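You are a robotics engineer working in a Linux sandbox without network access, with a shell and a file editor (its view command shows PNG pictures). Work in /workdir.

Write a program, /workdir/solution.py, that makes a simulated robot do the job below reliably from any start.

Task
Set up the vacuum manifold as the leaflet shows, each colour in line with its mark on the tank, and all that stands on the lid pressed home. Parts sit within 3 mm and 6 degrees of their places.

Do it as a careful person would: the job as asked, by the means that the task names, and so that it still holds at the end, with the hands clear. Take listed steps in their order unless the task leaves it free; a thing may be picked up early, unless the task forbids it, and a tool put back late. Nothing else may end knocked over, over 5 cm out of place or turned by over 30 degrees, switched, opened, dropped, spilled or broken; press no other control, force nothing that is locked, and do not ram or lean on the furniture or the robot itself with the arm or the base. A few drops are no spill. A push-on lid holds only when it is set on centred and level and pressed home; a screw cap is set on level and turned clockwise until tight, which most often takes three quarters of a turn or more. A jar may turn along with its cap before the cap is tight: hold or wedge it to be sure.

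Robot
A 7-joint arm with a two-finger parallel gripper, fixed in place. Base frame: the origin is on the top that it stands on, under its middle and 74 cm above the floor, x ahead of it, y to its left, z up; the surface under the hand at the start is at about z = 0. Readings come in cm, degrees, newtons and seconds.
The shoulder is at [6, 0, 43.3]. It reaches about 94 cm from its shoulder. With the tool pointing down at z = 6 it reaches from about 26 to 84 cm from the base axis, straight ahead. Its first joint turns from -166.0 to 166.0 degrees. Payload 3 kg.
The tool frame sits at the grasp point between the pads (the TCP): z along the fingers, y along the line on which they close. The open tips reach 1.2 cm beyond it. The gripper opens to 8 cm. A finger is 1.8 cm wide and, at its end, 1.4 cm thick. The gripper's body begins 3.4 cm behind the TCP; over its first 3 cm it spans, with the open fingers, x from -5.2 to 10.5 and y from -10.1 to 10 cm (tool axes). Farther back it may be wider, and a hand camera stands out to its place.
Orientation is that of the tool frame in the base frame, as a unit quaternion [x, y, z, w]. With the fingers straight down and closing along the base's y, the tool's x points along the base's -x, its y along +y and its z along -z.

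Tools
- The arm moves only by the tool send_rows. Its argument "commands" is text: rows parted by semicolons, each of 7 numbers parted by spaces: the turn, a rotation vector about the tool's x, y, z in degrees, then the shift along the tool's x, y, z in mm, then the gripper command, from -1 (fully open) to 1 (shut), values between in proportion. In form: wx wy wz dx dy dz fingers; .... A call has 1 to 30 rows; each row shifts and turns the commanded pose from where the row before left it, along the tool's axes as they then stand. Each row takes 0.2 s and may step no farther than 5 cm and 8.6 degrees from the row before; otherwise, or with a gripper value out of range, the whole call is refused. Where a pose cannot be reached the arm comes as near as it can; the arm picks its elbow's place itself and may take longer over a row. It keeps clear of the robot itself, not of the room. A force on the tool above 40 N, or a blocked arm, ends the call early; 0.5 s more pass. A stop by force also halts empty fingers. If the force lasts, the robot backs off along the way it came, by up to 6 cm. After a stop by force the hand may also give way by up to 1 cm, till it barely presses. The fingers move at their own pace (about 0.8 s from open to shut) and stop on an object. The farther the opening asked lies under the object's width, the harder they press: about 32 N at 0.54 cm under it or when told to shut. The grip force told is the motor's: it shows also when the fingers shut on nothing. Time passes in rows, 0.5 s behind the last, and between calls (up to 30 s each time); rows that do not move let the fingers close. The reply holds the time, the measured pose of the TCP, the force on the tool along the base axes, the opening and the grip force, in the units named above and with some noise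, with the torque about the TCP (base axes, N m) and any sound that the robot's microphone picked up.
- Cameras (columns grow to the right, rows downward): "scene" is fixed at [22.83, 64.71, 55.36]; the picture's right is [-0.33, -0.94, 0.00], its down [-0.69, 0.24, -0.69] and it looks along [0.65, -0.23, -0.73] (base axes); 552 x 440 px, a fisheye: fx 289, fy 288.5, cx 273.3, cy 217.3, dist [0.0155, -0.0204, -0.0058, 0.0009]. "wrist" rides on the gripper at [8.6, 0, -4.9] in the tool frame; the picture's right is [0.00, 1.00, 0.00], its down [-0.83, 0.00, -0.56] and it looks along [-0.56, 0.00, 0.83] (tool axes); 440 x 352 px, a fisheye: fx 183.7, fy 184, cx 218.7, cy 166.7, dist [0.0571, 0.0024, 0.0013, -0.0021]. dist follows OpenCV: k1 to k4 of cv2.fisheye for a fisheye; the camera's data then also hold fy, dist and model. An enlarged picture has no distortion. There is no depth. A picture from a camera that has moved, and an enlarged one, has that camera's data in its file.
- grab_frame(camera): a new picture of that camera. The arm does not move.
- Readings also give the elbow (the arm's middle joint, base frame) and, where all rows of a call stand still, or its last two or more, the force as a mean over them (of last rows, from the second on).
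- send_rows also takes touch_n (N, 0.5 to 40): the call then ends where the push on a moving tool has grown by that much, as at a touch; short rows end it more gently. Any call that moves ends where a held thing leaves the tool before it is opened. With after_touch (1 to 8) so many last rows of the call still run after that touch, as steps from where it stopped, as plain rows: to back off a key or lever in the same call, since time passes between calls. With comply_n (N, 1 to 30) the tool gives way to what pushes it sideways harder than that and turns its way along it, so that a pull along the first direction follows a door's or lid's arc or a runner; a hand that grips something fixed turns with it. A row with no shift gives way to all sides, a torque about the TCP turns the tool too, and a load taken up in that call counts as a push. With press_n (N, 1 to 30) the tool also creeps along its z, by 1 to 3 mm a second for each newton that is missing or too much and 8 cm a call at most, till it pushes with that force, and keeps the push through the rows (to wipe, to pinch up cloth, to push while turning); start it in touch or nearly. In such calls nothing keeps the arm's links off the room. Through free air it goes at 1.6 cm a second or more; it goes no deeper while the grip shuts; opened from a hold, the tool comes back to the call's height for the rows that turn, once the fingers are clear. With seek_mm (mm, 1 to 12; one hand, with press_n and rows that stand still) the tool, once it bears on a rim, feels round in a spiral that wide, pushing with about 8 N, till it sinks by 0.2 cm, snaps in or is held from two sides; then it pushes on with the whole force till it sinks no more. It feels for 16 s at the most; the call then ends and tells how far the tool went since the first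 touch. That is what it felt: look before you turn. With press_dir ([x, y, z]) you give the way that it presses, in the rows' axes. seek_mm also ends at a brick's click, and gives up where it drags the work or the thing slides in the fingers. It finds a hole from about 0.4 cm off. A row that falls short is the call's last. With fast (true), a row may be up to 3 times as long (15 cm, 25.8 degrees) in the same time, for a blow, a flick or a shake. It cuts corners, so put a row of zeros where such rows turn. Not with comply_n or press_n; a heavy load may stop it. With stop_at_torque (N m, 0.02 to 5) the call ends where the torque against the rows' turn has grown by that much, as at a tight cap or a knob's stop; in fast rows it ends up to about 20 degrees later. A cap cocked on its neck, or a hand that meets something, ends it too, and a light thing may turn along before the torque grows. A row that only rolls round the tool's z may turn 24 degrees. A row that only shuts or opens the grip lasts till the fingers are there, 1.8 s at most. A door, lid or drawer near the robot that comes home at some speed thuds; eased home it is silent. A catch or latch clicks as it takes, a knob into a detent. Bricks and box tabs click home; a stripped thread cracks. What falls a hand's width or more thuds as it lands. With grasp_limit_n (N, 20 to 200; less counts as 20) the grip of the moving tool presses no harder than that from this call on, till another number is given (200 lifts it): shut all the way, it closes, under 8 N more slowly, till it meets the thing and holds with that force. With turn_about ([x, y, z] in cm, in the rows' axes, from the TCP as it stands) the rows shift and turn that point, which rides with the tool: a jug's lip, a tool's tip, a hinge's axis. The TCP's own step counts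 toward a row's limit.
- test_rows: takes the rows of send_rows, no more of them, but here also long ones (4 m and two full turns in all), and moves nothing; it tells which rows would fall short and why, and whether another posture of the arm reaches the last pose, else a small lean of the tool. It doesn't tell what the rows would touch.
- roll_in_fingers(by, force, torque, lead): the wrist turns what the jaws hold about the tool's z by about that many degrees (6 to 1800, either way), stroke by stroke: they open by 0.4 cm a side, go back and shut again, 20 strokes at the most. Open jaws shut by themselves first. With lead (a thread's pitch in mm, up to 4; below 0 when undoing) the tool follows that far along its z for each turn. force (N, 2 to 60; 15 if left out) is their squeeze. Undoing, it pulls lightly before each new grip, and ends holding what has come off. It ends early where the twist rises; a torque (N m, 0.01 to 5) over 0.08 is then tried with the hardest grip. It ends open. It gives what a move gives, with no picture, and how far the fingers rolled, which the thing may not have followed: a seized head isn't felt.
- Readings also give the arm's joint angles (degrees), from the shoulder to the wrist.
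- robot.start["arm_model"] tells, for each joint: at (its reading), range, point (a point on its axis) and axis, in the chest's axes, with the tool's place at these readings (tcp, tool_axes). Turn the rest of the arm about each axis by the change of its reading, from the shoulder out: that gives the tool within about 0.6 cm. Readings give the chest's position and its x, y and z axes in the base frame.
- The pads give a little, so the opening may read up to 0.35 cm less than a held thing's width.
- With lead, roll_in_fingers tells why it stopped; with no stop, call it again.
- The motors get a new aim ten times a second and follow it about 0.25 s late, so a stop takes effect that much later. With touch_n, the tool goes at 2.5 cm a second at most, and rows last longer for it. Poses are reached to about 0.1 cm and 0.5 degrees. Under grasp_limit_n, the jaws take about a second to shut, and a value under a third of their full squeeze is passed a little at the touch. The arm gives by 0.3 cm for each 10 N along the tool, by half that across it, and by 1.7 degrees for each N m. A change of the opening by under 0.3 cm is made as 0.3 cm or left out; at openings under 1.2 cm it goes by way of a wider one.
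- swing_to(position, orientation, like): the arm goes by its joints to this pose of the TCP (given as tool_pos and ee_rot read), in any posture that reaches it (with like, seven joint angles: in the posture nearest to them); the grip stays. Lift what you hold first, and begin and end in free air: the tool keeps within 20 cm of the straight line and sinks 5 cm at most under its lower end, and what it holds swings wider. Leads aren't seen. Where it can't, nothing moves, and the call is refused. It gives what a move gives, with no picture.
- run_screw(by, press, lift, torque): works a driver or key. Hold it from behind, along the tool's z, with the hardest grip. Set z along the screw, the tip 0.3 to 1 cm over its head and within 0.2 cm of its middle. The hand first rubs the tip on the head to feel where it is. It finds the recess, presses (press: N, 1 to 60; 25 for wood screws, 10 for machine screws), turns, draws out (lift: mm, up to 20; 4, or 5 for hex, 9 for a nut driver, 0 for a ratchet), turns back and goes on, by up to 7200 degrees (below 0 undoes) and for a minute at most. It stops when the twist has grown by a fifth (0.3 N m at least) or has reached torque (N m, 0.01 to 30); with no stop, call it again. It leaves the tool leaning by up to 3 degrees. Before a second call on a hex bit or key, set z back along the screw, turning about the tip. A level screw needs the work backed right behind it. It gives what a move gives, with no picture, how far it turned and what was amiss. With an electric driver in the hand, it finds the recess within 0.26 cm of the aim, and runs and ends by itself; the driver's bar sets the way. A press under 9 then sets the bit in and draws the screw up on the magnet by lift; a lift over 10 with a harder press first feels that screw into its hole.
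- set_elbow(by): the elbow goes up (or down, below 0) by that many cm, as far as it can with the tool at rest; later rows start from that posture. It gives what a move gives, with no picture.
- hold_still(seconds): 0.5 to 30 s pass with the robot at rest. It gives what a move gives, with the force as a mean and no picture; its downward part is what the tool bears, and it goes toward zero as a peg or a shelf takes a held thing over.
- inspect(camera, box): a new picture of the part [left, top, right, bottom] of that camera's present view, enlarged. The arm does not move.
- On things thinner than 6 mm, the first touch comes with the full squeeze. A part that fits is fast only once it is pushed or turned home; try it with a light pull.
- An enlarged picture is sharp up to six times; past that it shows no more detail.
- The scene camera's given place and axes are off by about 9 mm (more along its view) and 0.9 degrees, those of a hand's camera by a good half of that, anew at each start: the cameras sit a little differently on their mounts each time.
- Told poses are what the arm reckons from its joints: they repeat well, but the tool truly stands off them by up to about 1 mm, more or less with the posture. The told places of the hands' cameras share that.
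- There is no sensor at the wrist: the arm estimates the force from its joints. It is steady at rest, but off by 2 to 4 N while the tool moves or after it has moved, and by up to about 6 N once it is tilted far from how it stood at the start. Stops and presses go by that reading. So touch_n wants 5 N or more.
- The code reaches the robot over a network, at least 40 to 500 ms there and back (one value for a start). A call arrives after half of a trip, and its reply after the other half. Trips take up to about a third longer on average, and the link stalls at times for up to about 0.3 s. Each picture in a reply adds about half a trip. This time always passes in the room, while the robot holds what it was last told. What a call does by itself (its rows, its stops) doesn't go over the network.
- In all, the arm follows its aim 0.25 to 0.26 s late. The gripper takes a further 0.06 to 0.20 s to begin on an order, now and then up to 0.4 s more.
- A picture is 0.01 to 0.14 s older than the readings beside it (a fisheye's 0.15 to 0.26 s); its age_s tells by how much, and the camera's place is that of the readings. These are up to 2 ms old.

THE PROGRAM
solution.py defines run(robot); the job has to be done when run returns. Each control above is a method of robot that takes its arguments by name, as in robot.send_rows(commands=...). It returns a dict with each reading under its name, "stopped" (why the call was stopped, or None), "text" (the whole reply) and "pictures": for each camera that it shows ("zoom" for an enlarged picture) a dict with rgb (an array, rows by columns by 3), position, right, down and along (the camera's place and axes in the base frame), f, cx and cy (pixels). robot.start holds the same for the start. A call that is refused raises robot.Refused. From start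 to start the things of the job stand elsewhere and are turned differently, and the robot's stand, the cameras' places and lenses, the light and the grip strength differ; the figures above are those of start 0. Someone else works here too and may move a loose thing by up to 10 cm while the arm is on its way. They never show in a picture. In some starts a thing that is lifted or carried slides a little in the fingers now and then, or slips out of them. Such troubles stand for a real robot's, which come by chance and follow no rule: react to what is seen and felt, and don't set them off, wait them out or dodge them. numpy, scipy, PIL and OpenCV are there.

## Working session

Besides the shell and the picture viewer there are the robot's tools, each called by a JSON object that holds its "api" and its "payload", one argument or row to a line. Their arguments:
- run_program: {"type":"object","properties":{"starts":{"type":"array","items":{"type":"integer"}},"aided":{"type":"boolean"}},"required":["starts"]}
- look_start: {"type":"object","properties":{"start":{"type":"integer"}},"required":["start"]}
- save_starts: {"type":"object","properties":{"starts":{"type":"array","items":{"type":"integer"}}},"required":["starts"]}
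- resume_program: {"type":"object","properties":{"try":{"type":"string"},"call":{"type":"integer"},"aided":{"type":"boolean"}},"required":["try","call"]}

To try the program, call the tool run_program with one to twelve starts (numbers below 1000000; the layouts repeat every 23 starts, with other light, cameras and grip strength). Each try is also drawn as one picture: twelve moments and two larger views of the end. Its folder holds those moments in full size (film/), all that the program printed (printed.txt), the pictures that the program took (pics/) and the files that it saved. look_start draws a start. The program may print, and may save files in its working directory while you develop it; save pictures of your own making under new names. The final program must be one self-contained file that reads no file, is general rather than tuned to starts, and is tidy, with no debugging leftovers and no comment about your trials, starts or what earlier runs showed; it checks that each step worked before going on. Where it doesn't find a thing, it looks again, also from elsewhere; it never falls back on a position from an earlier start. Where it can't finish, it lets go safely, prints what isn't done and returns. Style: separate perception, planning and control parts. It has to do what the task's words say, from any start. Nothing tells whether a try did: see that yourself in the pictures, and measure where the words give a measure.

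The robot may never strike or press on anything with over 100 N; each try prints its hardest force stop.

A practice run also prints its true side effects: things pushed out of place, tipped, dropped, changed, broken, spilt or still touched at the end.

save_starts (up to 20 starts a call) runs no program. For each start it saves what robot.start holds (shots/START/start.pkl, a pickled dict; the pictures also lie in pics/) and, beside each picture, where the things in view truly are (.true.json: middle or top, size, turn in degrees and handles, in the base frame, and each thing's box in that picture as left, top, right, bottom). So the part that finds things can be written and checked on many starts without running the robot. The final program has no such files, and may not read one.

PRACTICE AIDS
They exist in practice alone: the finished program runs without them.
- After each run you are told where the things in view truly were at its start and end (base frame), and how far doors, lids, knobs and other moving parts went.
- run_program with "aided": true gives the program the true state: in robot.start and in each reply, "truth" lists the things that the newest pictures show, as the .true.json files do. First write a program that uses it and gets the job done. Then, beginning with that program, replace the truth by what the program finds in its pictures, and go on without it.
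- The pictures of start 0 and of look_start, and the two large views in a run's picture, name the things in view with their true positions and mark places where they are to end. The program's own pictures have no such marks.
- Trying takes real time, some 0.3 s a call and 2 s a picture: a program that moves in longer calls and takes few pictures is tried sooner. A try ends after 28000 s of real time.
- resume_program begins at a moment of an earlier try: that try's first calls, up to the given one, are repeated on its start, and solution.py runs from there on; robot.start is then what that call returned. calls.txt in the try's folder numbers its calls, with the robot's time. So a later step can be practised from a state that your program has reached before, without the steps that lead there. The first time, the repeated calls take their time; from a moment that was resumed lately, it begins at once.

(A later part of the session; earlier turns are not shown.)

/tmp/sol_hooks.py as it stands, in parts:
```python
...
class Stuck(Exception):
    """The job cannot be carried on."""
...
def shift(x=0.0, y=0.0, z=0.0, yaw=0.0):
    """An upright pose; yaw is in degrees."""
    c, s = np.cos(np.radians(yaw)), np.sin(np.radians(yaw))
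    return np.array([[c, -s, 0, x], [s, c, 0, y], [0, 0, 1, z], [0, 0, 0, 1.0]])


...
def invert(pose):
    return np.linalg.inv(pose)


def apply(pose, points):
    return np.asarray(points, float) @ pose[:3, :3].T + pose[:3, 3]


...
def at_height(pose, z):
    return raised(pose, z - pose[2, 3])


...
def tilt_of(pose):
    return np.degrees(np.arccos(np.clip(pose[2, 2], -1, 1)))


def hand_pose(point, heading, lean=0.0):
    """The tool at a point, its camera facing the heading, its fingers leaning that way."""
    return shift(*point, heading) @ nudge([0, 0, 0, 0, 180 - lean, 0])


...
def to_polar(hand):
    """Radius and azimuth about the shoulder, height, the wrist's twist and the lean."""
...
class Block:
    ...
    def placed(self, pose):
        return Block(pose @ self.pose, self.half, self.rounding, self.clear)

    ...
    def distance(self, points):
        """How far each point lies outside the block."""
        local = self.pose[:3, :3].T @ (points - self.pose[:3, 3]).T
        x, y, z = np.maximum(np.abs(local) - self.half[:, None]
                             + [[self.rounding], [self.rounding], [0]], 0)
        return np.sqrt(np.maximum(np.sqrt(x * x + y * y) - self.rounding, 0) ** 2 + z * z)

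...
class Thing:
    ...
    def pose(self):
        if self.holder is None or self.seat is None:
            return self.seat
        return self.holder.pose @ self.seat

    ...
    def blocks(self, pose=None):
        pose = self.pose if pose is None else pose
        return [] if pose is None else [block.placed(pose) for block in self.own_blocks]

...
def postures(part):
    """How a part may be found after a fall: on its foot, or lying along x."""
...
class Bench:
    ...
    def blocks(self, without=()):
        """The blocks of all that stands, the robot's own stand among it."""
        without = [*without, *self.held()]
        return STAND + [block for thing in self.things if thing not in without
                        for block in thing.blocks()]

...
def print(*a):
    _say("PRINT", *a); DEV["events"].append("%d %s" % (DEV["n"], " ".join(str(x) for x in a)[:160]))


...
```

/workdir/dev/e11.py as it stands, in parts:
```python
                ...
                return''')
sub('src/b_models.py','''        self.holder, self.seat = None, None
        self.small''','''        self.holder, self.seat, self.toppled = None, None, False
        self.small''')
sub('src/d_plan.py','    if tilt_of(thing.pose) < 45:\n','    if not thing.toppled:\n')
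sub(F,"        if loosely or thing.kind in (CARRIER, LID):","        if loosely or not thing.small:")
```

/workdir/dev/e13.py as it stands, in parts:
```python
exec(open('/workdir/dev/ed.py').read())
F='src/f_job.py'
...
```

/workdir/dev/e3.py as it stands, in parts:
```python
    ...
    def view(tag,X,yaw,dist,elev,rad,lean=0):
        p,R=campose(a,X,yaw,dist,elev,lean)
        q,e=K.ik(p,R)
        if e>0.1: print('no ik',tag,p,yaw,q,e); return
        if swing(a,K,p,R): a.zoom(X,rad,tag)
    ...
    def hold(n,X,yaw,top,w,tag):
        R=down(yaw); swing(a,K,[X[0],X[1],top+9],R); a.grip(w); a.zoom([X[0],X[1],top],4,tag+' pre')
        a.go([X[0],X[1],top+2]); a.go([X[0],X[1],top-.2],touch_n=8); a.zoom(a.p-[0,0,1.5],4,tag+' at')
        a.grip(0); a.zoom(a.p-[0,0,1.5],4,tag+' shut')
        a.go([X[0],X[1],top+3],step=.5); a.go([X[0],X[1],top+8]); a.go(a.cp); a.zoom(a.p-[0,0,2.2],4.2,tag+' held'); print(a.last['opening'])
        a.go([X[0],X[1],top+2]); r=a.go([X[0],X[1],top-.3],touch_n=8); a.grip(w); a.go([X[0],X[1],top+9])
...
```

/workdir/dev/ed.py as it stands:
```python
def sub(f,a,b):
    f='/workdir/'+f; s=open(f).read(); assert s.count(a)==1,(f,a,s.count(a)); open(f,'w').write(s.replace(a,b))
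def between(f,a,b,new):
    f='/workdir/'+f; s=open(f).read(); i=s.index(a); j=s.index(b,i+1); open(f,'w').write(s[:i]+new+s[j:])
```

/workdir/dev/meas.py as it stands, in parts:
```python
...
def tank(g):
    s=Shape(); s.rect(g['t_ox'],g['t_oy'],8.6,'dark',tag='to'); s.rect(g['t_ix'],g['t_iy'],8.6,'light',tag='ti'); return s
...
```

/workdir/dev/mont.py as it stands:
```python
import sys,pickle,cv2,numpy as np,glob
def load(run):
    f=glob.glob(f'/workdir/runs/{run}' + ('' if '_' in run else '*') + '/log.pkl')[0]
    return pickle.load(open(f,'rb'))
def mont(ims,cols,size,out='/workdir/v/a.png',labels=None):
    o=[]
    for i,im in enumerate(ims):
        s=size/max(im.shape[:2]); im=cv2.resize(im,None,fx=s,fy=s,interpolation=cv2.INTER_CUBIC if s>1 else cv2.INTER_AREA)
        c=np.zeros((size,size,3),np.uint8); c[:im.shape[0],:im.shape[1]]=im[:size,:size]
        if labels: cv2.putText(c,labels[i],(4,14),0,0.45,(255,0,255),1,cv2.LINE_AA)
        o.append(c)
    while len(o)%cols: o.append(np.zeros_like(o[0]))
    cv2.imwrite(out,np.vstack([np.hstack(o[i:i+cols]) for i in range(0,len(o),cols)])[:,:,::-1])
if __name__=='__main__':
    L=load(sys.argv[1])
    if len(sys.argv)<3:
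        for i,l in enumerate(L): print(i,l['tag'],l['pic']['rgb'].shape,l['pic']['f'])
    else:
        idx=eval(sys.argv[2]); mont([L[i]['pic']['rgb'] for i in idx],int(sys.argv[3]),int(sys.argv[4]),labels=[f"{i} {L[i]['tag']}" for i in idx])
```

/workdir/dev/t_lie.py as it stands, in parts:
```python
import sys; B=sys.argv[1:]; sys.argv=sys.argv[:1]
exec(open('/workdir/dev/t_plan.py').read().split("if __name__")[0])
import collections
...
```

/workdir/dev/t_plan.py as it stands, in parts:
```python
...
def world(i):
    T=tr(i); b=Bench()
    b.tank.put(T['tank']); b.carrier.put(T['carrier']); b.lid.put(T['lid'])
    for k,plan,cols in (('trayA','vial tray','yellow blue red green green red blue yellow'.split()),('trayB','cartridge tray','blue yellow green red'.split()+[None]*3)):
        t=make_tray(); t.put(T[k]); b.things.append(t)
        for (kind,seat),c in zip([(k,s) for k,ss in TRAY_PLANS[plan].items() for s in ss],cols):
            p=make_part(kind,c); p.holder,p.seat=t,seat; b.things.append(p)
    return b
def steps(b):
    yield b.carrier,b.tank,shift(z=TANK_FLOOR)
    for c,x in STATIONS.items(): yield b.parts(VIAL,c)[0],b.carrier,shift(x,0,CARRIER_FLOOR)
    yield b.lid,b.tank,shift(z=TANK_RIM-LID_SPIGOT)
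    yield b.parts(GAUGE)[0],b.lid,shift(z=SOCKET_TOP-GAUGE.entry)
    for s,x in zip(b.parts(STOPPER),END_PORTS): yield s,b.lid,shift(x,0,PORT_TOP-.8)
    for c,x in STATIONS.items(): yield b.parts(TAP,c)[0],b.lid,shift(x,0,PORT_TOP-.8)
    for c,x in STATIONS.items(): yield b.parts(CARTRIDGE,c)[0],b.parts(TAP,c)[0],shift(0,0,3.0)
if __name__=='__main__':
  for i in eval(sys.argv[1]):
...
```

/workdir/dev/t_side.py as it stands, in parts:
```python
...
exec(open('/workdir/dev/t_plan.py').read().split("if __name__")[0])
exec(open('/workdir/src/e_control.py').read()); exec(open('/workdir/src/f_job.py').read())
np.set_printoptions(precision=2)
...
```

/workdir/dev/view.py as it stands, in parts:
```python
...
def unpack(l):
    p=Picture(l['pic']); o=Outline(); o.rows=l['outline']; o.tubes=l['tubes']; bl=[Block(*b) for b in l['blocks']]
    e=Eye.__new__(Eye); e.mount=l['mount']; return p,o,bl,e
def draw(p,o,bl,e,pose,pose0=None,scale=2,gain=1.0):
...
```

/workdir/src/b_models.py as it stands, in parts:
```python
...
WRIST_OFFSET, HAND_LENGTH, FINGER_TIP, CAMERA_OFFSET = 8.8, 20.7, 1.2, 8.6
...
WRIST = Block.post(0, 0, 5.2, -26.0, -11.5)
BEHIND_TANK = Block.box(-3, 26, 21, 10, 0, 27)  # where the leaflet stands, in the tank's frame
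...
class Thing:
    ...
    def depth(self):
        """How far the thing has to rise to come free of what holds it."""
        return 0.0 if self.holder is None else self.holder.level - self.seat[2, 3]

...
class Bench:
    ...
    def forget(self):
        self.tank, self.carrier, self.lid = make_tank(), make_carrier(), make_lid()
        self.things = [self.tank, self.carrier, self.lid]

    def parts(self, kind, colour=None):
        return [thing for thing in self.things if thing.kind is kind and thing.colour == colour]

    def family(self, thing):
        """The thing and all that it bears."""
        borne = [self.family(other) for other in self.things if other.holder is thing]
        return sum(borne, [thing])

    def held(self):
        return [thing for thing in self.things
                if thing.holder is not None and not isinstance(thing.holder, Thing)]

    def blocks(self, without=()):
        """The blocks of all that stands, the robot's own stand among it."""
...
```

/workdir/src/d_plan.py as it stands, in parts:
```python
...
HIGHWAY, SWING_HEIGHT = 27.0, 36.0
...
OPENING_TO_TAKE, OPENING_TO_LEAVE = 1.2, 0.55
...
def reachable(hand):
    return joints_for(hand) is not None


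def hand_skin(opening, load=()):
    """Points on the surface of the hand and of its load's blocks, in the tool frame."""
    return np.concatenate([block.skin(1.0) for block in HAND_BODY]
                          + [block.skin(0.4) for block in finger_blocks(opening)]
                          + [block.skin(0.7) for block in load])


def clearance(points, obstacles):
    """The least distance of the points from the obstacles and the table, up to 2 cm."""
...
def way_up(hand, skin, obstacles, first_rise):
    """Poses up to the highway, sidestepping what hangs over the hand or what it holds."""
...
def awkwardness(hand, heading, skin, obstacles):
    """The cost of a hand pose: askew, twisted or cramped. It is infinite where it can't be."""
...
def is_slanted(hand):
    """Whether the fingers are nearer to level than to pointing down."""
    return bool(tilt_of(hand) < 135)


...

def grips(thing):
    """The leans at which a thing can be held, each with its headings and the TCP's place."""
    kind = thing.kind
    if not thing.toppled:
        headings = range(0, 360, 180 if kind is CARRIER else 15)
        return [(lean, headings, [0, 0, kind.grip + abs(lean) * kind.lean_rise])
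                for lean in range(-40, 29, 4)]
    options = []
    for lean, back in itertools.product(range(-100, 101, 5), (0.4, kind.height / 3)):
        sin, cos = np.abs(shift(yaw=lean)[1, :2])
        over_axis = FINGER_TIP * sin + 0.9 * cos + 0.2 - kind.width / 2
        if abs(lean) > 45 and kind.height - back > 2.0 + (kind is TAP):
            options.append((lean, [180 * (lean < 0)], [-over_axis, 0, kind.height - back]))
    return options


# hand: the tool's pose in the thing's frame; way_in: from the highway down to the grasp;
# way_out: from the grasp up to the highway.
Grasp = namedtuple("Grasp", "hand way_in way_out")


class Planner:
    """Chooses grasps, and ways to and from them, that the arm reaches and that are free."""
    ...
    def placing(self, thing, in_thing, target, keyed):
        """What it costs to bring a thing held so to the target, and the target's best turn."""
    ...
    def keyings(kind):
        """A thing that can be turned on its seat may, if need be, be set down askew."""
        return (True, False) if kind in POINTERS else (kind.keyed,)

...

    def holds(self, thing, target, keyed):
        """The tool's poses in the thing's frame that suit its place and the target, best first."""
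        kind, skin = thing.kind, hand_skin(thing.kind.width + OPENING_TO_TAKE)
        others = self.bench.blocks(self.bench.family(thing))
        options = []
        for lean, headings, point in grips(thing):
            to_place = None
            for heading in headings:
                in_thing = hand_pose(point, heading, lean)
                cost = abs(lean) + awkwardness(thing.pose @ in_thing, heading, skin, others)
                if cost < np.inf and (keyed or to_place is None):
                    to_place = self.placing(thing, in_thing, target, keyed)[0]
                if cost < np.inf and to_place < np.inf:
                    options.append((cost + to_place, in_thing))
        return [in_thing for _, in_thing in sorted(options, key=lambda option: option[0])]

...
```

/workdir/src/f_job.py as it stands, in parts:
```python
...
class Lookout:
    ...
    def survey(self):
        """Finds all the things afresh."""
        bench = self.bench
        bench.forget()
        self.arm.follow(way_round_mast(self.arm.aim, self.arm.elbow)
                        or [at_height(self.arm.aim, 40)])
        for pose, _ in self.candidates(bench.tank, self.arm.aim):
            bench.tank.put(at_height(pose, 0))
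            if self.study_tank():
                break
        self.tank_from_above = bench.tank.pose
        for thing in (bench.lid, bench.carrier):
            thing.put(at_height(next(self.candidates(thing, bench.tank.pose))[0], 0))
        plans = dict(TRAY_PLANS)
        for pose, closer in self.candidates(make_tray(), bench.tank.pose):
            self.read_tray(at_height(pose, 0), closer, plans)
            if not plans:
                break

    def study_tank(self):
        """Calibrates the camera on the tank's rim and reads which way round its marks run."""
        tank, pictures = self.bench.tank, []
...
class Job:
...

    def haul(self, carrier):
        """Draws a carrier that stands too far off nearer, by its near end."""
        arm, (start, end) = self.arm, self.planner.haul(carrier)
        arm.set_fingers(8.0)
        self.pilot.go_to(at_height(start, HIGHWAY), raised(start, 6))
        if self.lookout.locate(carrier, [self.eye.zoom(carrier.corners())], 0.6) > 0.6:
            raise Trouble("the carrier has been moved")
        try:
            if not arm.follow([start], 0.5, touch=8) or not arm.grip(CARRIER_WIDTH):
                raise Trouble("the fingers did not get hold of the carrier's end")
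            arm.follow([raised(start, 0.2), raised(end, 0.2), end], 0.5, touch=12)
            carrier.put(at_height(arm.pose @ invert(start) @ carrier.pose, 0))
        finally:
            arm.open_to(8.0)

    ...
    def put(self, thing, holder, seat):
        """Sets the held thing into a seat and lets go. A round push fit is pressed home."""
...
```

View /workdir/runs/031_start64/film.png

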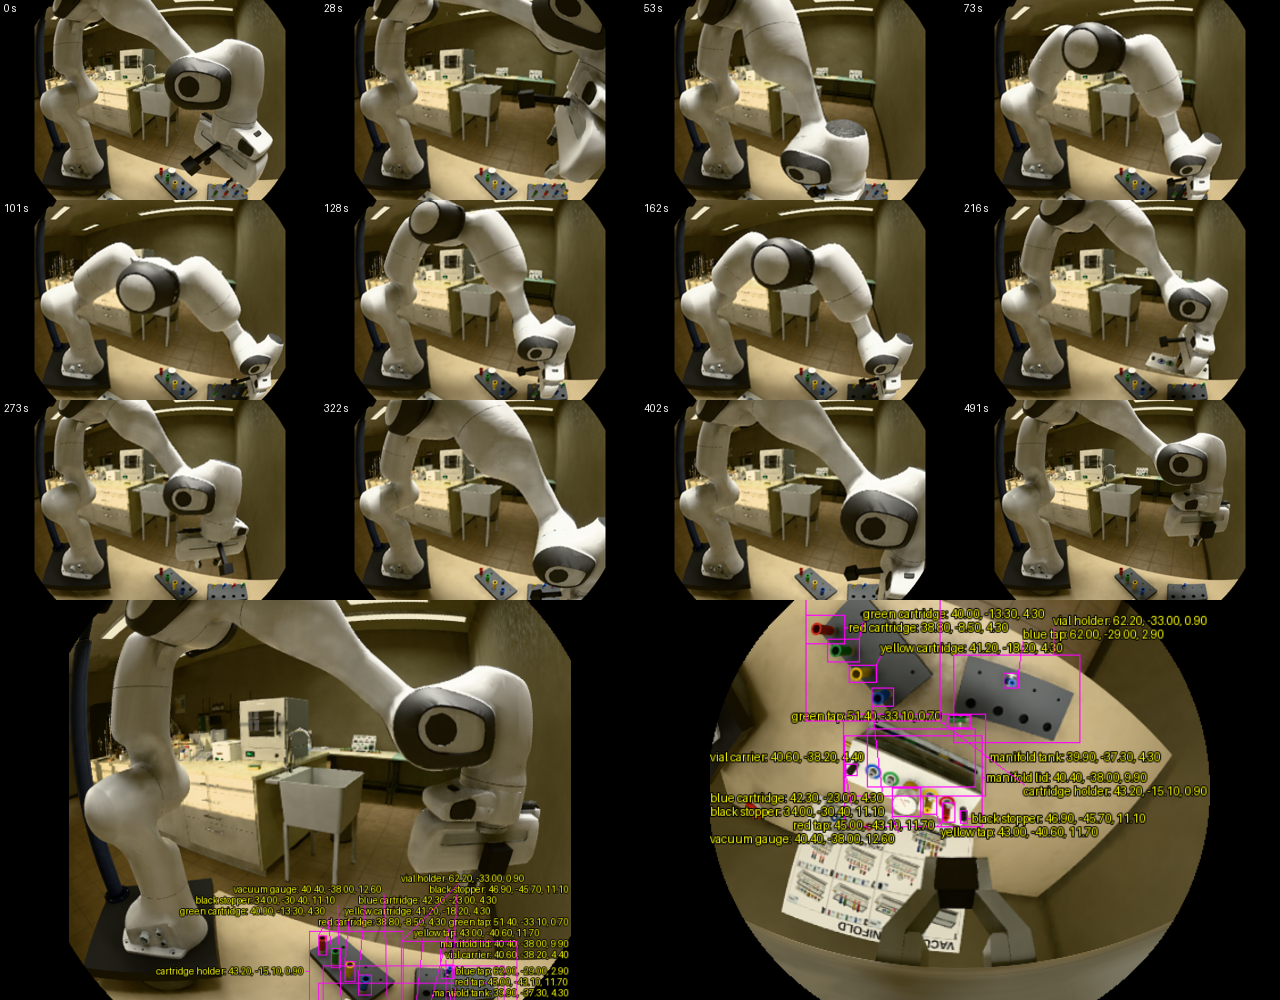

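```bash
cd /workdir; for d in runs/0{18,19,20,21,22,23,24,25,26,27,28,29,30,31}_* runs/01[0-6]_*; do [ -f $d/events.txt ] && grep -q "slipped out" $d/events.txt && { echo "== $d"; grep -A3 "slipped out" $d/events.txt | cut -c1-150; }; done 2>/dev/null | head -120; cat dev/x_drop.py | head -50
```

```text
== runs/024_start30
141 Trying again, because it slipped out of the fingers.
148 not right gauge  0.90 n 350 [ 0.1  -0.04  0.03  0.   -0.    0.11]
175 Trying again, because the camera cannot be brought over the place.
180 not right gauge  0.89 n 336 [ 0.01  0.01  0.01 -0.   -0.   -0.02]
== runs/024_start47
26 Trying again, because it slipped out of the fingers.
182 slid stopper [ 0.03  0.03 -0.24  0.6  -0.6   0.  ]
357 sought cartridge False [-0.32  0.37  1.04]
358 Trying again, because the red cartridge did not go in.
== runs/029_start34
214 Trying again, because it slipped out of the fingers.
220    TRUE seated red tap [-0.2   1.3   0.03] yaw -71.2 tilt 42/0.0
220 not right red tap  0.05 n 19 [ 0.35  0.03 -0.05 -0.04  0.77  0.  ]
289 Stopped, because the red tap has fallen and is nowhere to be seen. Not in place: red tap, yellow tap, green tap, blue tap, red cartridge, yellow c
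== runs/029_start51
28 Trying again, because it slipped out of the fingers.
65    TRUE held red vial [-0.07 -0.05  0.25] yaw -0.2 tilt 0/0.3
65 slid red vial [-0.03  0.   -0.16  0.    0.09  0.  ]
84 slid yellow vial [-0.08 -0.   -0.14 -0.    0.4  -0.  ]
--
138 Trying again, because it slipped out of the fingers.
152 slid lid [ 0.01  0.05 -0.28  0.13  0.25 -1.76]
244    TRUE held red tap [-0.02 -0.05  0.13] yaw 24.4 tilt 1/0.0
247    TRUE held red tap [ 0.   -0.06  0.05] yaw 23.8 tilt 1/0.1
== runs/031_start57
26 Trying again, because it slipped out of the fingers.
78 slid yellow vial [-0.02 -0.   -0.17 -0.   -0.15  0.  ]
97 slid green vial [ 0.    0.   -0.14  0.   -0.11 -0.  ]
153 stopped in row 7: the held thing left the tool [24.4, 9.7, 5.0, 171.7, 13.1, -1.6, 94.0]
153 Trying again, because it slipped out of the fingers.
185 twist gauge 5.3
271 stopped in row 4: the force on the tool passed its limit at 40 N (the  [-13.0, 29.3, 4.8, 125.8, -5.9, 25.0, -1.3]
410 slid green cartridge [-0.01 -0.   -0.23 -0.   -0.15  0.  ]
== runs/031_start59
298 Trying again, because it slipped out of the fingers.
308 Stopped, because there is no free way to the green tap. Not in place: green tap, blue tap, red cartridge, yellow cartridge, green cartridge, blue 
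== runs/031_start64
265 Trying again, because it slipped out of the fingers.
269 not right green tap  0.78 n 589 [ 0.   -0.    0.   -0.    0.    0.06]
279 Stopped, because there is no free way to the green tap. Not in place: green tap, blue tap, red cartridge, yellow cartridge, green cartridge, blue 
== runs/014_start13
424 Not done: it slipped out of the fingers
== runs/015_start13
129 Not done: it slipped out of the fingers
== runs/016_start4
29 Not done: it slipped out of the fingers
== runs/016_start9
27 Not done: it slipped out of the fingers


_rng = np.random.default_rng(int(time.time() * 1000) % 100000)
DROPS = []
def _things():
    T = DEV["truth"]; return T["things"] if isinstance(T, dict) else T

def emulate(job, thing, holder, seat):
    arm, eye = job.arm, job.eye
    origin = thing.pose
    follow = arm.follow
    def stop_lift(poses, *a, **k):
        if k.get("stride") == 3.0: return True
        return follow(poses, *a, **k)
    arm.follow = stop_lift
    job.take(thing, holder.pose @ seat)
    del arm.follow
    top = at_height(job.planner.place(thing, holder.pose @ seat) @ invert(thing.seat), HIGHWAY)
    lift = job.way_back[-2::-1]; on = sum(route(lift[-1], top), [])
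    if _rng.random() < 0.5:
        k = _rng.integers(2, len(lift) - 2); first, second = lift[:k], lift[k:]; stride = 3.0
    else:
        k = _rng.integers(0, max(1, len(on) - 2)); first, second = lift + on[:k], on[k:k + 4]; stride = 4.5
    arm.follow(first, stride=3.0, ease_in=True)
    at = arm.pose
    arm.set_fingers(thing.kind.width + 0.6)
    arm.follow(second[:4], stride=stride, rest=8)
    thing.put(None)
    rec = dict(name=thing.name, origin=origin, at=at, after=arm.pose, pics=[], mount=eye.mount, true=None,
               bench=[(t.name, t.pose) for t in job.bench.things])
    pack = lambda p: dict(data=p.data, hand=arm.pose, opening=arm.opening, truth=DEV["truth"])
    r, az = to_polar(at)[:2]
    job.pilot.go_to(from_polar(np.clip(r, 46, 66), az, 40, 0, -20))
    rec["pics"].append(pack(eye.wide()))
    known = [apply(t.pose, CENTRES[t.kind.name]) for t in job.bench.things if t.kind and t.pose is not None]
    known += [d["true"]["centre"] for d in DROPS if d["true"]]
    for dx, dy in ((0, 0), (-13, -13), (13, -13), (-13, 13), (13, 13)):
        rec["pics"].append(pack(eye.zoom_at(np.r_[at[:2, 3] + [dx, dy], 0], 11)))
        for t in _things():
            if thing.name in t["name"] and all(np.linalg.norm(np.array(t["centre"]) - k) > 0.6 for k in known): rec["true"] = t
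    if rec["true"]:
        c = np.array(rec["true"]["centre"])
        try:
            for turn, back in ((0, 0), (60, 9)):
                job.pilot.go_to(overhead(c, to_polar(shift(*c))[1] + turn, back))
                rec["pics"].append(pack(eye.zoom_at(c, 5)))
                for t in _things():
                    if t["name"] == rec["true"]["name"] and np.linalg.norm(c - t["centre"]) < 3: rec["last"] = t
        except Trouble as e: event(e)
        event("DROP", thing.name, "from", (at - origin)[:3, 3], "went", c - np.r_[at[:2, 3], 0], "tilt", rec["true"]["tilt"], "rolled %.1f" % np.linalg.norm(c - rec.get("last", rec["true"])["centre"]))
```

```bash
cd /workdir; cp -r src src_old7; cat > dev/t_case.py <<'EOF'
import sys; B=sys.argv[1:]; sys.argv=sys.argv[:1]
exec(open('/workdir/dev/t_plan.py').read().split("if __name__")[0])
np.set_printoptions(precision=2)
for run,i in (('031_start59',59%23),('031_start64',64%23)):
    L=pickle.load(open(f'/workdir/runs/{run}/log.pkl','rb'))
    l=max([l for l in L if 'confirm' in l['tag']],key=lambda l:l['sup'])
    b=world(i); P=Planner(b)
    for th,h,seat in steps(b):
        tg=h.pose@seat
        if th.name=='green tap': break
        th.put(tg,h)
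    th.put(l['pose']@postures(th)[-1].part_pose); th.toppled=True
    T=l['truth']; T=T['things'] if isinstance(T,dict) else T
    print(run,apply(th.pose,[[0,0,0],[0,0,3.8]]),[t for t in T if t['name']=='green tap'],b.tank.pose[:3,3])
    print('in tank',apply(invert(b.tank.pose)@th.pose,[[0,0,0],[0,0,3.8]]))
    k=th.kind; skin=hand_skin(k.width+OPENING_TO_TAKE); oth=b.blocks([th])
    print([(l,round(clearance(apply(th.pose@hand_pose(p,hd[0],l),skin),oth),2),reachable(th.pose@hand_pose(p,hd[0],l))) for l,hd,p in grips(th)])
    if hasattr(P,'relay'):
        t0=time.time(); g,spot=P.relay(th,tg); print(g.width,to_polar(th.pose@g.hand),to_polar(spot),time.time()-t0)
EOF
ls shots | tr '\n' ' '; export OMP_NUM_THREADS=1 OPENBLAS_NUM_THREADS=1; python3 dev/t_case.py
```

```text
0 1 10 107 11 12 13 14 15 16 17 18 19 2 20 200 201 202 203 204 205 206 207 208 209 21 210 211 212 213 214 215 216 217 218 219 22 220 221 222 223 224 225 226 227 228 229 230 231 232 233 234 235 236 237 238 239 240 241 242 243 244 245 246 247 248 249 250 251 252 253 254 255 256 257 258 259 260 261 262 263 264 265 266 267 268 269 270 271 272 274 275 276 277 278 279 3 38 4 5 6 61 7 8 84 9 031_start59 [[41.1  33.16  0.88]
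 [43.56 36.06  0.87]] [{'name': 'green tap', 'centre': [42.1, 34.9, 0.7], 'size': [1.6, 2.2, 3.8], 'yaw': -40.0, 'tilt': 90, 'foot_top_z': [-0.3, 1.7]}] [49.54 24.64  0.  ]
in tank [[ -0.06 -11.99   0.88]
 [ -3.84 -12.3    0.87]]
[(-100, np.float64(0.0), True), (-95, np.float64(0.0), True), (-90, np.float64(0.0), True), (-85, np.float64(0.0), True), (-80, np.float64(0.0), True), (-75, np.float64(0.0), True), (-70, np.float64(0.0), True), (-65, np.float64(0.0), True), (-60, np.float64(0.0), True), (-55, np.float64(-0.14), True), (-50, np.float64(-1.08), True), (50, np.float64(0.0), True), (55, np.float64(0.0), True), (60, np.float64(0.0), True), (65, np.float64(0.0), True), (70, np.float64(0.0), True), (75, np.float64(0.0), True), (80, np.float64(0.0), True), (85, np.float64(0.0), True), (90, np.float64(0.0), True), (95, np.float64(0.0), True), (100, np.float64(0.0), True)]
031_start64 [[ 53.25 -33.6    0.84]
 [ 49.77 -32.08   0.93]] [{'name': 'green tap', 'centre': [51.4, -33.1, 0.7], 'size': [1.6, 2.2, 3.8], 'yaw': 67.0, 'tilt': 90, 'foot_top_z': [-0.3, 1.7]}] [ 40.57 -38.1    0.  ]
in tank [[ -4.7  -12.61   0.84]
 [ -1.29 -10.92   0.93]]
[(-100, np.float64(0.0), True), (-95, np.float64(0.0), True), (-90, np.float64(0.0), True), (-85, np.float64(0.0), True), (-80, np.float64(0.0), True), (-75, np.float64(0.0), True), (-70, np.float64(0.0), True), (-65, np.float64(0.0), True), (-60, np.float64(0.0), False), (-55, np.float64(0.0), False), (-50, np.float64(-0.76), False), (50, np.float64(0.0), False), (55, np.float64(0.0), False), (60, np.float64(0.0), False), (65, np.float64(0.0), True), (70, np.float64(0.0), True), (75, np.float64(0.0), True), (80, np.float64(0.0), False), (85, np.float64(0.0), True), (90, np.float64(0.0), True), (95, np.float64(0.0), True), (100, np.float64(0.0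), True)]
```

```bash
cd /workdir; cat dev/ed.py; cat > /tmp/e.py <<'EOF'
exec(open('/workdir/dev/ed.py').read())
sub('src/b_models.py','''        self.things = [self.tank, self.carrier, self.lid]

''','''        self.things = [self.tank, self.carrier, self.lid]
        self.border = None  # round the part of the table on which the things stood at first

    def note_border(self):
        corners = np.concatenate([thing.corners() for thing in self.things])
        self.border = cv2.convexHull(np.float32(corners[:, :2]))

    def open_places(self, without):
        """Points on the table that lie far from its edges and from all things, the best first."""
        points = np.array([(x, y, 0.5) for x in range(15, 85, 4) for y in range(-72, 73, 4)])
        room = np.min([[cv2.pointPolygonTest(self.border, point[:2], True) for point in points],
                       *(block.distance(points) for block in self.blocks(without))], 0)
        return [points[index, :2] for index in np.argsort(-room) if room[index] > 3]

''')
sub('src/f_job.py','''            if not plans:
                break

''','''            if not plans:
                break
        bench.note_border()

''')
sub('src/d_plan.py','''# hand: the tool's pose in the thing's frame; way_in: from the highway down to the grasp;
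# way_out: from the grasp up to the highway.
Grasp = namedtuple("Grasp", "hand way_in way_out")
''','''def resting_frame(part):
    """The upright frame under the middle of a toppled part, its x towards the part's top."""
    foot, top = apply(part.pose, [[0, 0, 0], [0, 0, part.kind.height]])
    return shift(*(foot + top)[:2] / 2, min(foot[2], top[2]) - part.kind.width / 2,
                 np.degrees(np.arctan2(*(top - foot)[1::-1])))


def any_grips(part):
    """Each tool pose in a toppled part's frame, across it or end to end, with the width held."""
    options = [(hand_pose(point, *headings, lean), part.kind.width)
               for lean, headings, point in grips(part)]
    for lean, heading in itertools.product(range(-30, 31, 10), (90, 270)):
        hand = resting_frame(part) @ hand_pose([0, 0, lowest_grip(lean)], heading, lean)
        if abs(tilt_of(part.pose) - 90) < 10:
            options.append((invert(part.pose) @ hand, part.kind.height))
    return options


# hand: the tool's pose in the thing's frame; width: between the pads; way_in: from the
# highway down to the grasp; way_out: from the grasp up to the highway.
Grasp = namedtuple("Grasp", "hand width way_in way_out")
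''')
sub('src/d_plan.py','''def grips(thing):
''','''def lowest_grip(lean):
    """The height of the TCP over a level top at which the leaning fingers just clear it."""
    return np.abs(shift(yaw=lean)[0, :2]) @ [FINGER_TIP, 0.9] + 0.2


def grips(thing):
''')
sub('src/d_plan.py','''        sin, cos = np.abs(shift(yaw=lean)[1, :2])
        over_axis = FINGER_TIP * sin + 0.9 * cos + 0.2 - kind.width / 2
''','''        over_axis = lowest_grip(90 - lean) - kind.width / 2
''')
between('src/d_plan.py','    def holds(self, thing, target, keyed):','    def haul(self, carrier):','''    def round_about(self, thing):
        """What the hand has to keep off when it takes a thing."""
        return (self.bench.blocks(self.bench.family(thing))
                + [BEHIND_TANK.placed(self.bench.tank.pose)] * thing.toppled)

    def holds(self, thing, target, keyed):
        """The tool's poses in the thing's frame that suit its place and the target, best first."""
        skin = hand_skin(thing.kind.width + OPENING_TO_TAKE, [WRIST] * thing.toppled)
        others, options = self.round_about(thing), []
        for lean, headings, point in grips(thing):
            to_place = None
            for heading in headings:
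                in_thing = hand_pose(point, heading, lean)
                cost = abs(lean) + awkwardness(thing.pose @ in_thing, heading, skin, others)
                if cost < np.inf and (keyed or to_place is None):
                    to_place = self.placing(thing, in_thing, target, keyed)[0]
                if cost < np.inf and to_place < np.inf:
                    options.append((cost + to_place, in_thing))
        return [in_thing for _, in_thing in sorted(options, key=lambda option: option[0])]

    def approach(self, thing, in_thing, width):
        """The grasp with its ways in and out, or None if they are not free."""
        kind, hand, others = thing.kind, thing.pose @ in_thing, self.round_about(thing)
        way_in = way_up(hand, hand_skin(width + OPENING_TO_TAKE), others + thing.blocks(),
                        kind.height - kind.grip + 2)
        way_out = way_in and way_up(hand, hand_skin(width, thing.blocks(invert(in_thing))),
                                    others, thing.depth() + 0.8)
        return way_out and Grasp(in_thing, width, way_in[::-1] + [hand], way_out)

    def grasp(self, thing, target):
        """The most upright grasp that takes the thing from its place to the target, or None."""
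        for keyed in self.keyings(thing.kind):
            for in_thing in self.holds(thing, target, keyed)[:40]:
                if grasp := self.approach(thing, in_thing, thing.kind.width):
                    return grasp
        return None

    def spots(self, part, target):
        """Resting frames from which a lying part can be taken to the target, best first."""
        skin, others = hand_skin(part.kind.width + OPENING_TO_TAKE, [WRIST]), self.round_about(part)
        lying, holds, options = postures(part)[-1].part_pose, [], []
        for lean, headings, point in grips(part):
            in_part = hand_pose(point, *headings, lean)
            holds.append((abs(lean) + self.placing(part, in_part, target, False)[0], in_part))
        places = self.bench.open_places([part])[:16]
        for (to_place, in_part), (rank, place), yaw in itertools.product(
                sorted(holds, key=lambda hold: hold[0])[:4], enumerate(places), range(0, 360, 30)):
            spot = shift(*place, 0, yaw)
            cost = rank + to_place + sum(
                awkwardness(spot @ shift(yaw=turn) @ lying @ in_part, 0, skin, others)
                for turn in (-12, 12)) / 2
            if cost < np.inf and reachable(at_height(spot @ lying @ in_part, HIGHWAY)):
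                options.append((cost, spot))
        return [spot for _, spot in sorted(options, key=lambda option: option[0])]

    def relay(self, part, target):
        """A grasp of a part that lies awkwardly, and a better pose for it to lie in."""
        def cost(hand, width):
            skin = hand_skin(width + OPENING_TO_TAKE, [WRIST])
            return 180 - tilt_of(hand) + 4 * width + awkwardness(hand, 0, skin, others)

        others, resting = self.round_about(part), invert(resting_frame(part)) @ part.pose
        poses = [spot @ resting for spot in self.spots(part, target)[:20]]
        options = [(cost(part.pose @ in_part, width), in_part, width)
                   for in_part, width in any_grips(part)]
        for to_take, in_part, width in sorted(options, key=lambda option: option[0]):
            grasp = to_take < np.inf and self.approach(part, in_part, width)
            for pose in poses if grasp else ():
                hand = pose @ in_part
                if cost(hand, width) < np.inf and reachable(at_height(hand, HIGHWAY)):
                    return grasp, pose
        raise Stuck(f"there is no free way to the {part.name}")

''')
EOF
python3 /tmp/e.py; sed -i 's/^    return b$/    b.note_border()\n    return b/' dev/t_plan.py; grep -n "def haul" -B3 src/d_plan.py | head;  export OMP_NUM_THREADS=1 OPENBLAS_NUM_THREADS=1; python3 dev/t_case.py | grep -v "^\[(-100"
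```

```text
def sub(f,a,b):
    f='/workdir/'+f; s=open(f).read(); assert s.count(a)==1,(f,a,s.count(a)); open(f,'w').write(s.replace(a,b))
def between(f,a,b,new):
    f='/workdir/'+f; s=open(f).read(); i=s.index(a); j=s.index(b,i+1); open(f,'w').write(s[:i]+new+s[j:])
311-                    return grasp, pose
312-        raise Stuck(f"there is no free way to the {part.name}")
313-
314:    def haul(self, carrier):
031_start59 [[41.1  33.16  0.88]
 [43.56 36.06  0.87]] [{'name': 'green tap', 'centre': [42.1, 34.9, 0.7], 'size': [1.6, 2.2, 3.8], 'yaw': -40.0, 'tilt': 90, 'foot_top_z': [-0.3, 1.7]}] [49.54 24.64  0.  ]
in tank [[ -0.06 -11.99   0.88]
 [ -3.84 -12.3    0.87]]Traceback (most recent call last):
  File "/workdir/dev/t_case.py", line 19, in <module>
    t0=time.time(); g,spot=P.relay(th,tg); print(g.width,to_polar(th.pose@g.hand),to_polar(spot),time.time()-t0)
                           ~~~~~~~^^^^^^^
  File "<string>", line 1149, in relay
Stuck: there is no free way to the green tap
```

```bash
cd /workdir; cat >> dev/t_case.py <<'EOF'
EOF
sed -i 's/^        t0=time.time(); g,spot=P.relay.*/        t0=time.time(); print(len(b.open_places([th])),len(P.spots(th,tg)),time.time()-t0)\n        print([(round(clearance(apply(th.pose@ip,hand_skin(w+1.2,[WRIST])),P.round_about(th)),2),reachable(th.pose@ip)) for ip,w in any_grips(th) if w>3])\n&/' dev/t_case.py; python3 dev/t_case.py | grep -v "^\[(-100"
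```

```text
031_start59 [[41.1  33.16  0.88]
 [43.56 36.06  0.87]] [{'name': 'green tap', 'centre': [42.1, 34.9, 0.7], 'size': [1.6, 2.2, 3.8], 'yaw': -40.0, 'tilt': 90, 'foot_top_z': [-0.3, 1.7]}] [49.54 24.64  0.  ]
in tank [[ -0.06 -11.99   0.88]
 [ -3.84 -12.3    0.87]]
28 37 4.268404722213745
[(np.float64(0.0), True), (np.float64(0.0), True), (np.float64(0.0), True), (np.float64(0.0), True), (np.float64(0.0), True), (np.float64(0.0), True), (np.float64(0.0), True), (np.float64(0.0), True), (np.float64(0.0), True), (np.float64(0.0), False), (np.float64(0.0), True), (np.float64(0.0), False), (np.float64(0.0), True), (np.float64(0.0), False)]Traceback (most recent call last):
  File "/workdir/dev/t_case.py", line 21, in <module>
    t0=time.time(); g,spot=P.relay(th,tg); print(g.width,to_polar(th.pose@g.hand),to_polar(spot),time.time()-t0)
                           ~~~~~~~^^^^^^^
  File "<string>", line 1149, in relay
Stuck: there is no free way to the green tap
```

```bash
cd /workdir; cat > dev/t_case2.py <<'EOF'
exec(open('/workdir/dev/t_case.py').read().split("    print([(l,")[0]+'''
    F=resting_frame(th); print(F[:3,3])
    for w in (1.26,3.8):
      skin=hand_skin(w+1.2,[WRIST])
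      for hd in range(0,360,15):
        pts=apply(F@hand_pose([0,0,1.4],hd),skin)
        hit=[t.name for t in b.things if t is not th and min(k.distance(pts).min() for k in t.blocks())<0.15]
        print(w,hd,hit)
''')
EOF
python3 dev/t_case2.py
```

```text
031_start59 [[41.1  33.16  0.88]
 [43.56 36.06  0.87]] [{'name': 'green tap', 'centre': [42.1, 34.9, 0.7], 'size': [1.6, 2.2, 3.8], 'yaw': -40.0, 'tilt': 90, 'foot_top_z': [-0.3, 1.7]}] [49.54 24.64  0.  ]
in tank [[ -0.06 -11.99   0.88]
 [ -3.84 -12.3    0.87]]
[42.33 34.61  0.24]
1.26 0 ['tank', 'lid', 'blue cartridge', 'gauge']
1.26 15 ['tank', 'lid', 'blue cartridge']
1.26 30 ['tank', 'lid']
1.26 45 ['tank', 'lid']
1.26 60 ['tank', 'lid']
1.26 75 ['tank', 'lid']
1.26 90 ['tank', 'lid']
1.26 105 ['tank', 'lid']
1.26 120 ['tank', 'lid']
1.26 135 ['tank', 'lid']
1.26 150 ['tank', 'lid', 'gauge']
1.26 165 ['tank', 'lid', 'gauge']
1.26 180 ['tank', 'lid', 'gauge']
1.26 195 ['tank', 'lid']
1.26 210 ['tank', 'lid']
1.26 225 ['tank', 'lid']
1.26 240 []
1.26 255 []
1.26 270 []
1.26 285 []
1.26 300 []
1.26 315 ['tank', 'lid']
1.26 330 ['tank', 'lid', 'gauge']
1.26 345 ['tank', 'lid', 'blue cartridge', 'gauge']
3.8 0 ['tank', 'lid', 'blue cartridge', 'gauge']
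3.8 15 ['tank', 'lid', 'blue cartridge']
3.8 30 ['tank', 'lid']
3.8 45 ['tank', 'lid']
3.8 60 ['tank', 'lid']
3.8 75 ['tank', 'lid']
3.8 90 ['tank', 'lid', 'tray']
3.8 105 ['tank', 'lid', 'tray']
3.8 120 ['tank', 'lid', 'tray']
3.8 135 ['tank', 'lid', 'tray']
3.8 150 ['tank', 'lid', 'gauge']
3.8 165 ['tank', 'lid', 'gauge']
3.8 180 ['tank', 'lid', 'gauge']
3.8 195 ['tank', 'lid']
3.8 210 ['tank', 'lid']
3.8 225 ['tank', 'lid']
3.8 240 []
3.8 255 []
3.8 270 ['tray']
3.8 285 ['tray']
3.8 300 ['tray']
3.8 315 ['tank', 'lid', 'tray']
3.8 330 ['tank', 'lid', 'gauge']
3.8 345 ['tank', 'lid', 'blue cartridge', 'gauge']
031_start64 [[ 53.25 -33.6    0.84]
 [ 49.77 -32.08   0.93]] [{'name': 'green tap', 'centre': [51.4, -33.1, 0.7], 'size': [1.6, 2.2, 3.8], 'yaw': 67.0, 'tilt': 90, 'foot_top_z': [-0.3, 1.7]}] [ 40.57 -38.1    0.  ]
in tank [[ -4.7  -12.61   0.84]
 [ -1.29 -10.92   0.93]]
[ 51.51 -32.84   0.21]
1.26 0 ['tank', 'lid', 'tray']
1.26 15 ['tank', 'lid', 'tray']
1.26 30 ['tray']
1.26 45 ['tray']
1.26 60 ['tray']
1.26 75 []
1.26 90 ['tray']
1.26 105 ['tank', 'lid', 'tray']
1.26 120 ['tank', 'lid', 'tray']
1.26 135 ['tank', 'lid', 'tray', 'gauge']
1.26 150 ['tank', 'lid', 'tray', 'yellow tap', 'gauge']
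1.26 165 ['tank', 'lid', 'tray', 'yellow tap']
1.26 180 ['tank', 'lid', 'tray']
1.26 195 ['tank', 'lid', 'tray']
1.26 210 ['tank', 'lid', 'tray']
1.26 225 ['tank', 'lid', 'tray']
1.26 240 ['tank', 'lid', 'tray']
1.26 255 ['tank', 'lid']
1.26 270 ['tank', 'lid', 'tray']
1.26 285 ['tank', 'lid', 'tray']
1.26 300 ['tank', 'lid', 'tray']
1.26 315 ['tank', 'lid', 'tray', 'gauge']
1.26 330 ['tank', 'lid', 'tray', 'yellow tap', 'gauge']
1.26 345 ['tank', 'lid', 'tray', 'yellow tap']
3.8 0 ['tank', 'lid', 'tray']
3.8 15 ['tank', 'lid', 'tray']
3.8 30 ['tray']
3.8 45 []
3.8 60 []
3.8 75 []
3.8 90 ['tray']
3.8 105 ['tank', 'lid', 'tray']
3.8 120 ['tank', 'lid', 'tray']
3.8 135 ['tank', 'lid', 'tray', 'gauge']
3.8 150 ['tank', 'lid', 'tray', 'yellow tap', 'gauge']
3.8 165 ['tank', 'lid', 'tray', 'yellow tap']
3.8 180 ['tank', 'lid', 'tray']
3.8 195 ['tank', 'lid', 'tray']
3.8 210 ['tank', 'lid', 'tray']
3.8 225 ['tank', 'lid']
3.8 240 ['tank', 'lid']
3.8 255 ['tank', 'lid']
3.8 270 ['tank', 'lid', 'tray']
3.8 285 ['tank', 'lid', 'tray']
3.8 300 ['tank', 'lid', 'tray']
3.8 315 ['tank', 'lid', 'tray', 'gauge']
3.8 330 ['tank', 'lid', 'tray', 'yellow tap', 'gauge']
3.8 345 ['tank', 'lid', 'tray', 'yellow tap']
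```

```bash
cd /workdir; cat dev/view.py | head -40; ls runs/031_start59/pics | tail -8; cat > /tmp/v.py <<'EOF'
import sys; sys.argv=sys.argv[:1]
exec(open('/workdir/dev/view.py').read().split("if __name__")[0])
ims=[];lab=[]
for run in ('031_start59','031_start64'):
    L=load(run); l=max([l for l in L if 'confirm' in l['tag']],key=lambda l:l['sup'])
    ims.append(draw(*unpack(l),l['pose'],l['pose0'],gain=1.3)); lab.append(run)
mont(ims,2,600,labels=lab)
EOF
python3 /tmp/v.py
```

```text
import sys,pickle,glob; sys.path.insert(0,'/workdir/dev')
exec(''.join(open(f'/workdir/src/{n}.py').read() for n in ('a_base','b_models','c_percept','d_plan')))
from mont import mont,load
np.set_printoptions(precision=2,suppress=True,linewidth=200)
def unpack(l):
    p=Picture(l['pic']); o=Outline(); o.rows=l['outline']; o.tubes=l['tubes']; bl=[Block(*b) for b in l['blocks']]
    e=Eye.__new__(Eye); e.mount=l['mount']; return p,o,bl,e
def draw(p,o,bl,e,pose,pose0=None,scale=2,gain=1.0):
    im=cv2.resize(np.clip(p.data['rgb']*gain,0,255).astype(np.uint8),None,fx=scale,fy=scale,interpolation=cv2.INTER_CUBIC)
    ic=invert(e.camera(p))@pose; ed=find_edges(p,o,[b.placed(invert(pose if pose0 is None else pose0)) for b in bl],ic,3.0)
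    if len(ed.points):
        u=p.project(apply(ic,ed.points)); miss=((u-ed.pixels)*ed.normals).sum(1)
        for q,m,f in zip(u,miss,ed.strength>1):
            c=(0,255,255) if f and abs(m)<0.9+p.data['f']/700 else (255,0,255)
            cv2.circle(im,(int(((q[0]+.5)*scale-.5)*16),int(((q[1]+.5)*scale-.5)*16)),24,c,-1,cv2.LINE_AA,4)
    return im
if __name__=='__main__':
    L=load(sys.argv[1])
    if len(sys.argv)<3:
        for i,l in enumerate(L): print(i,l['tag'],'%.2f'%l['sup'],end=' | ')
    else:
        idx=eval(sys.argv[2]) if sys.argv[2][0] in '[r' else [i for i,l in enumerate(L) if sys.argv[2][1:] in l['tag']]
        ims=[draw(*unpack(L[i]),L[i]['pose'],L[i]['pose0']) for i in idx]
        mont(ims,int(sys.argv[3]),int(sys.argv[4]),labels=['%d %s %.2f'%(i,L[i]['tag'],L[i]['sup']) for i in idx])
345_zoom.json
345_zoom.png
346_zoom.json
346_zoom.png
349_zoom.json
349_zoom.png
351_zoom.json
351_zoom.png
```

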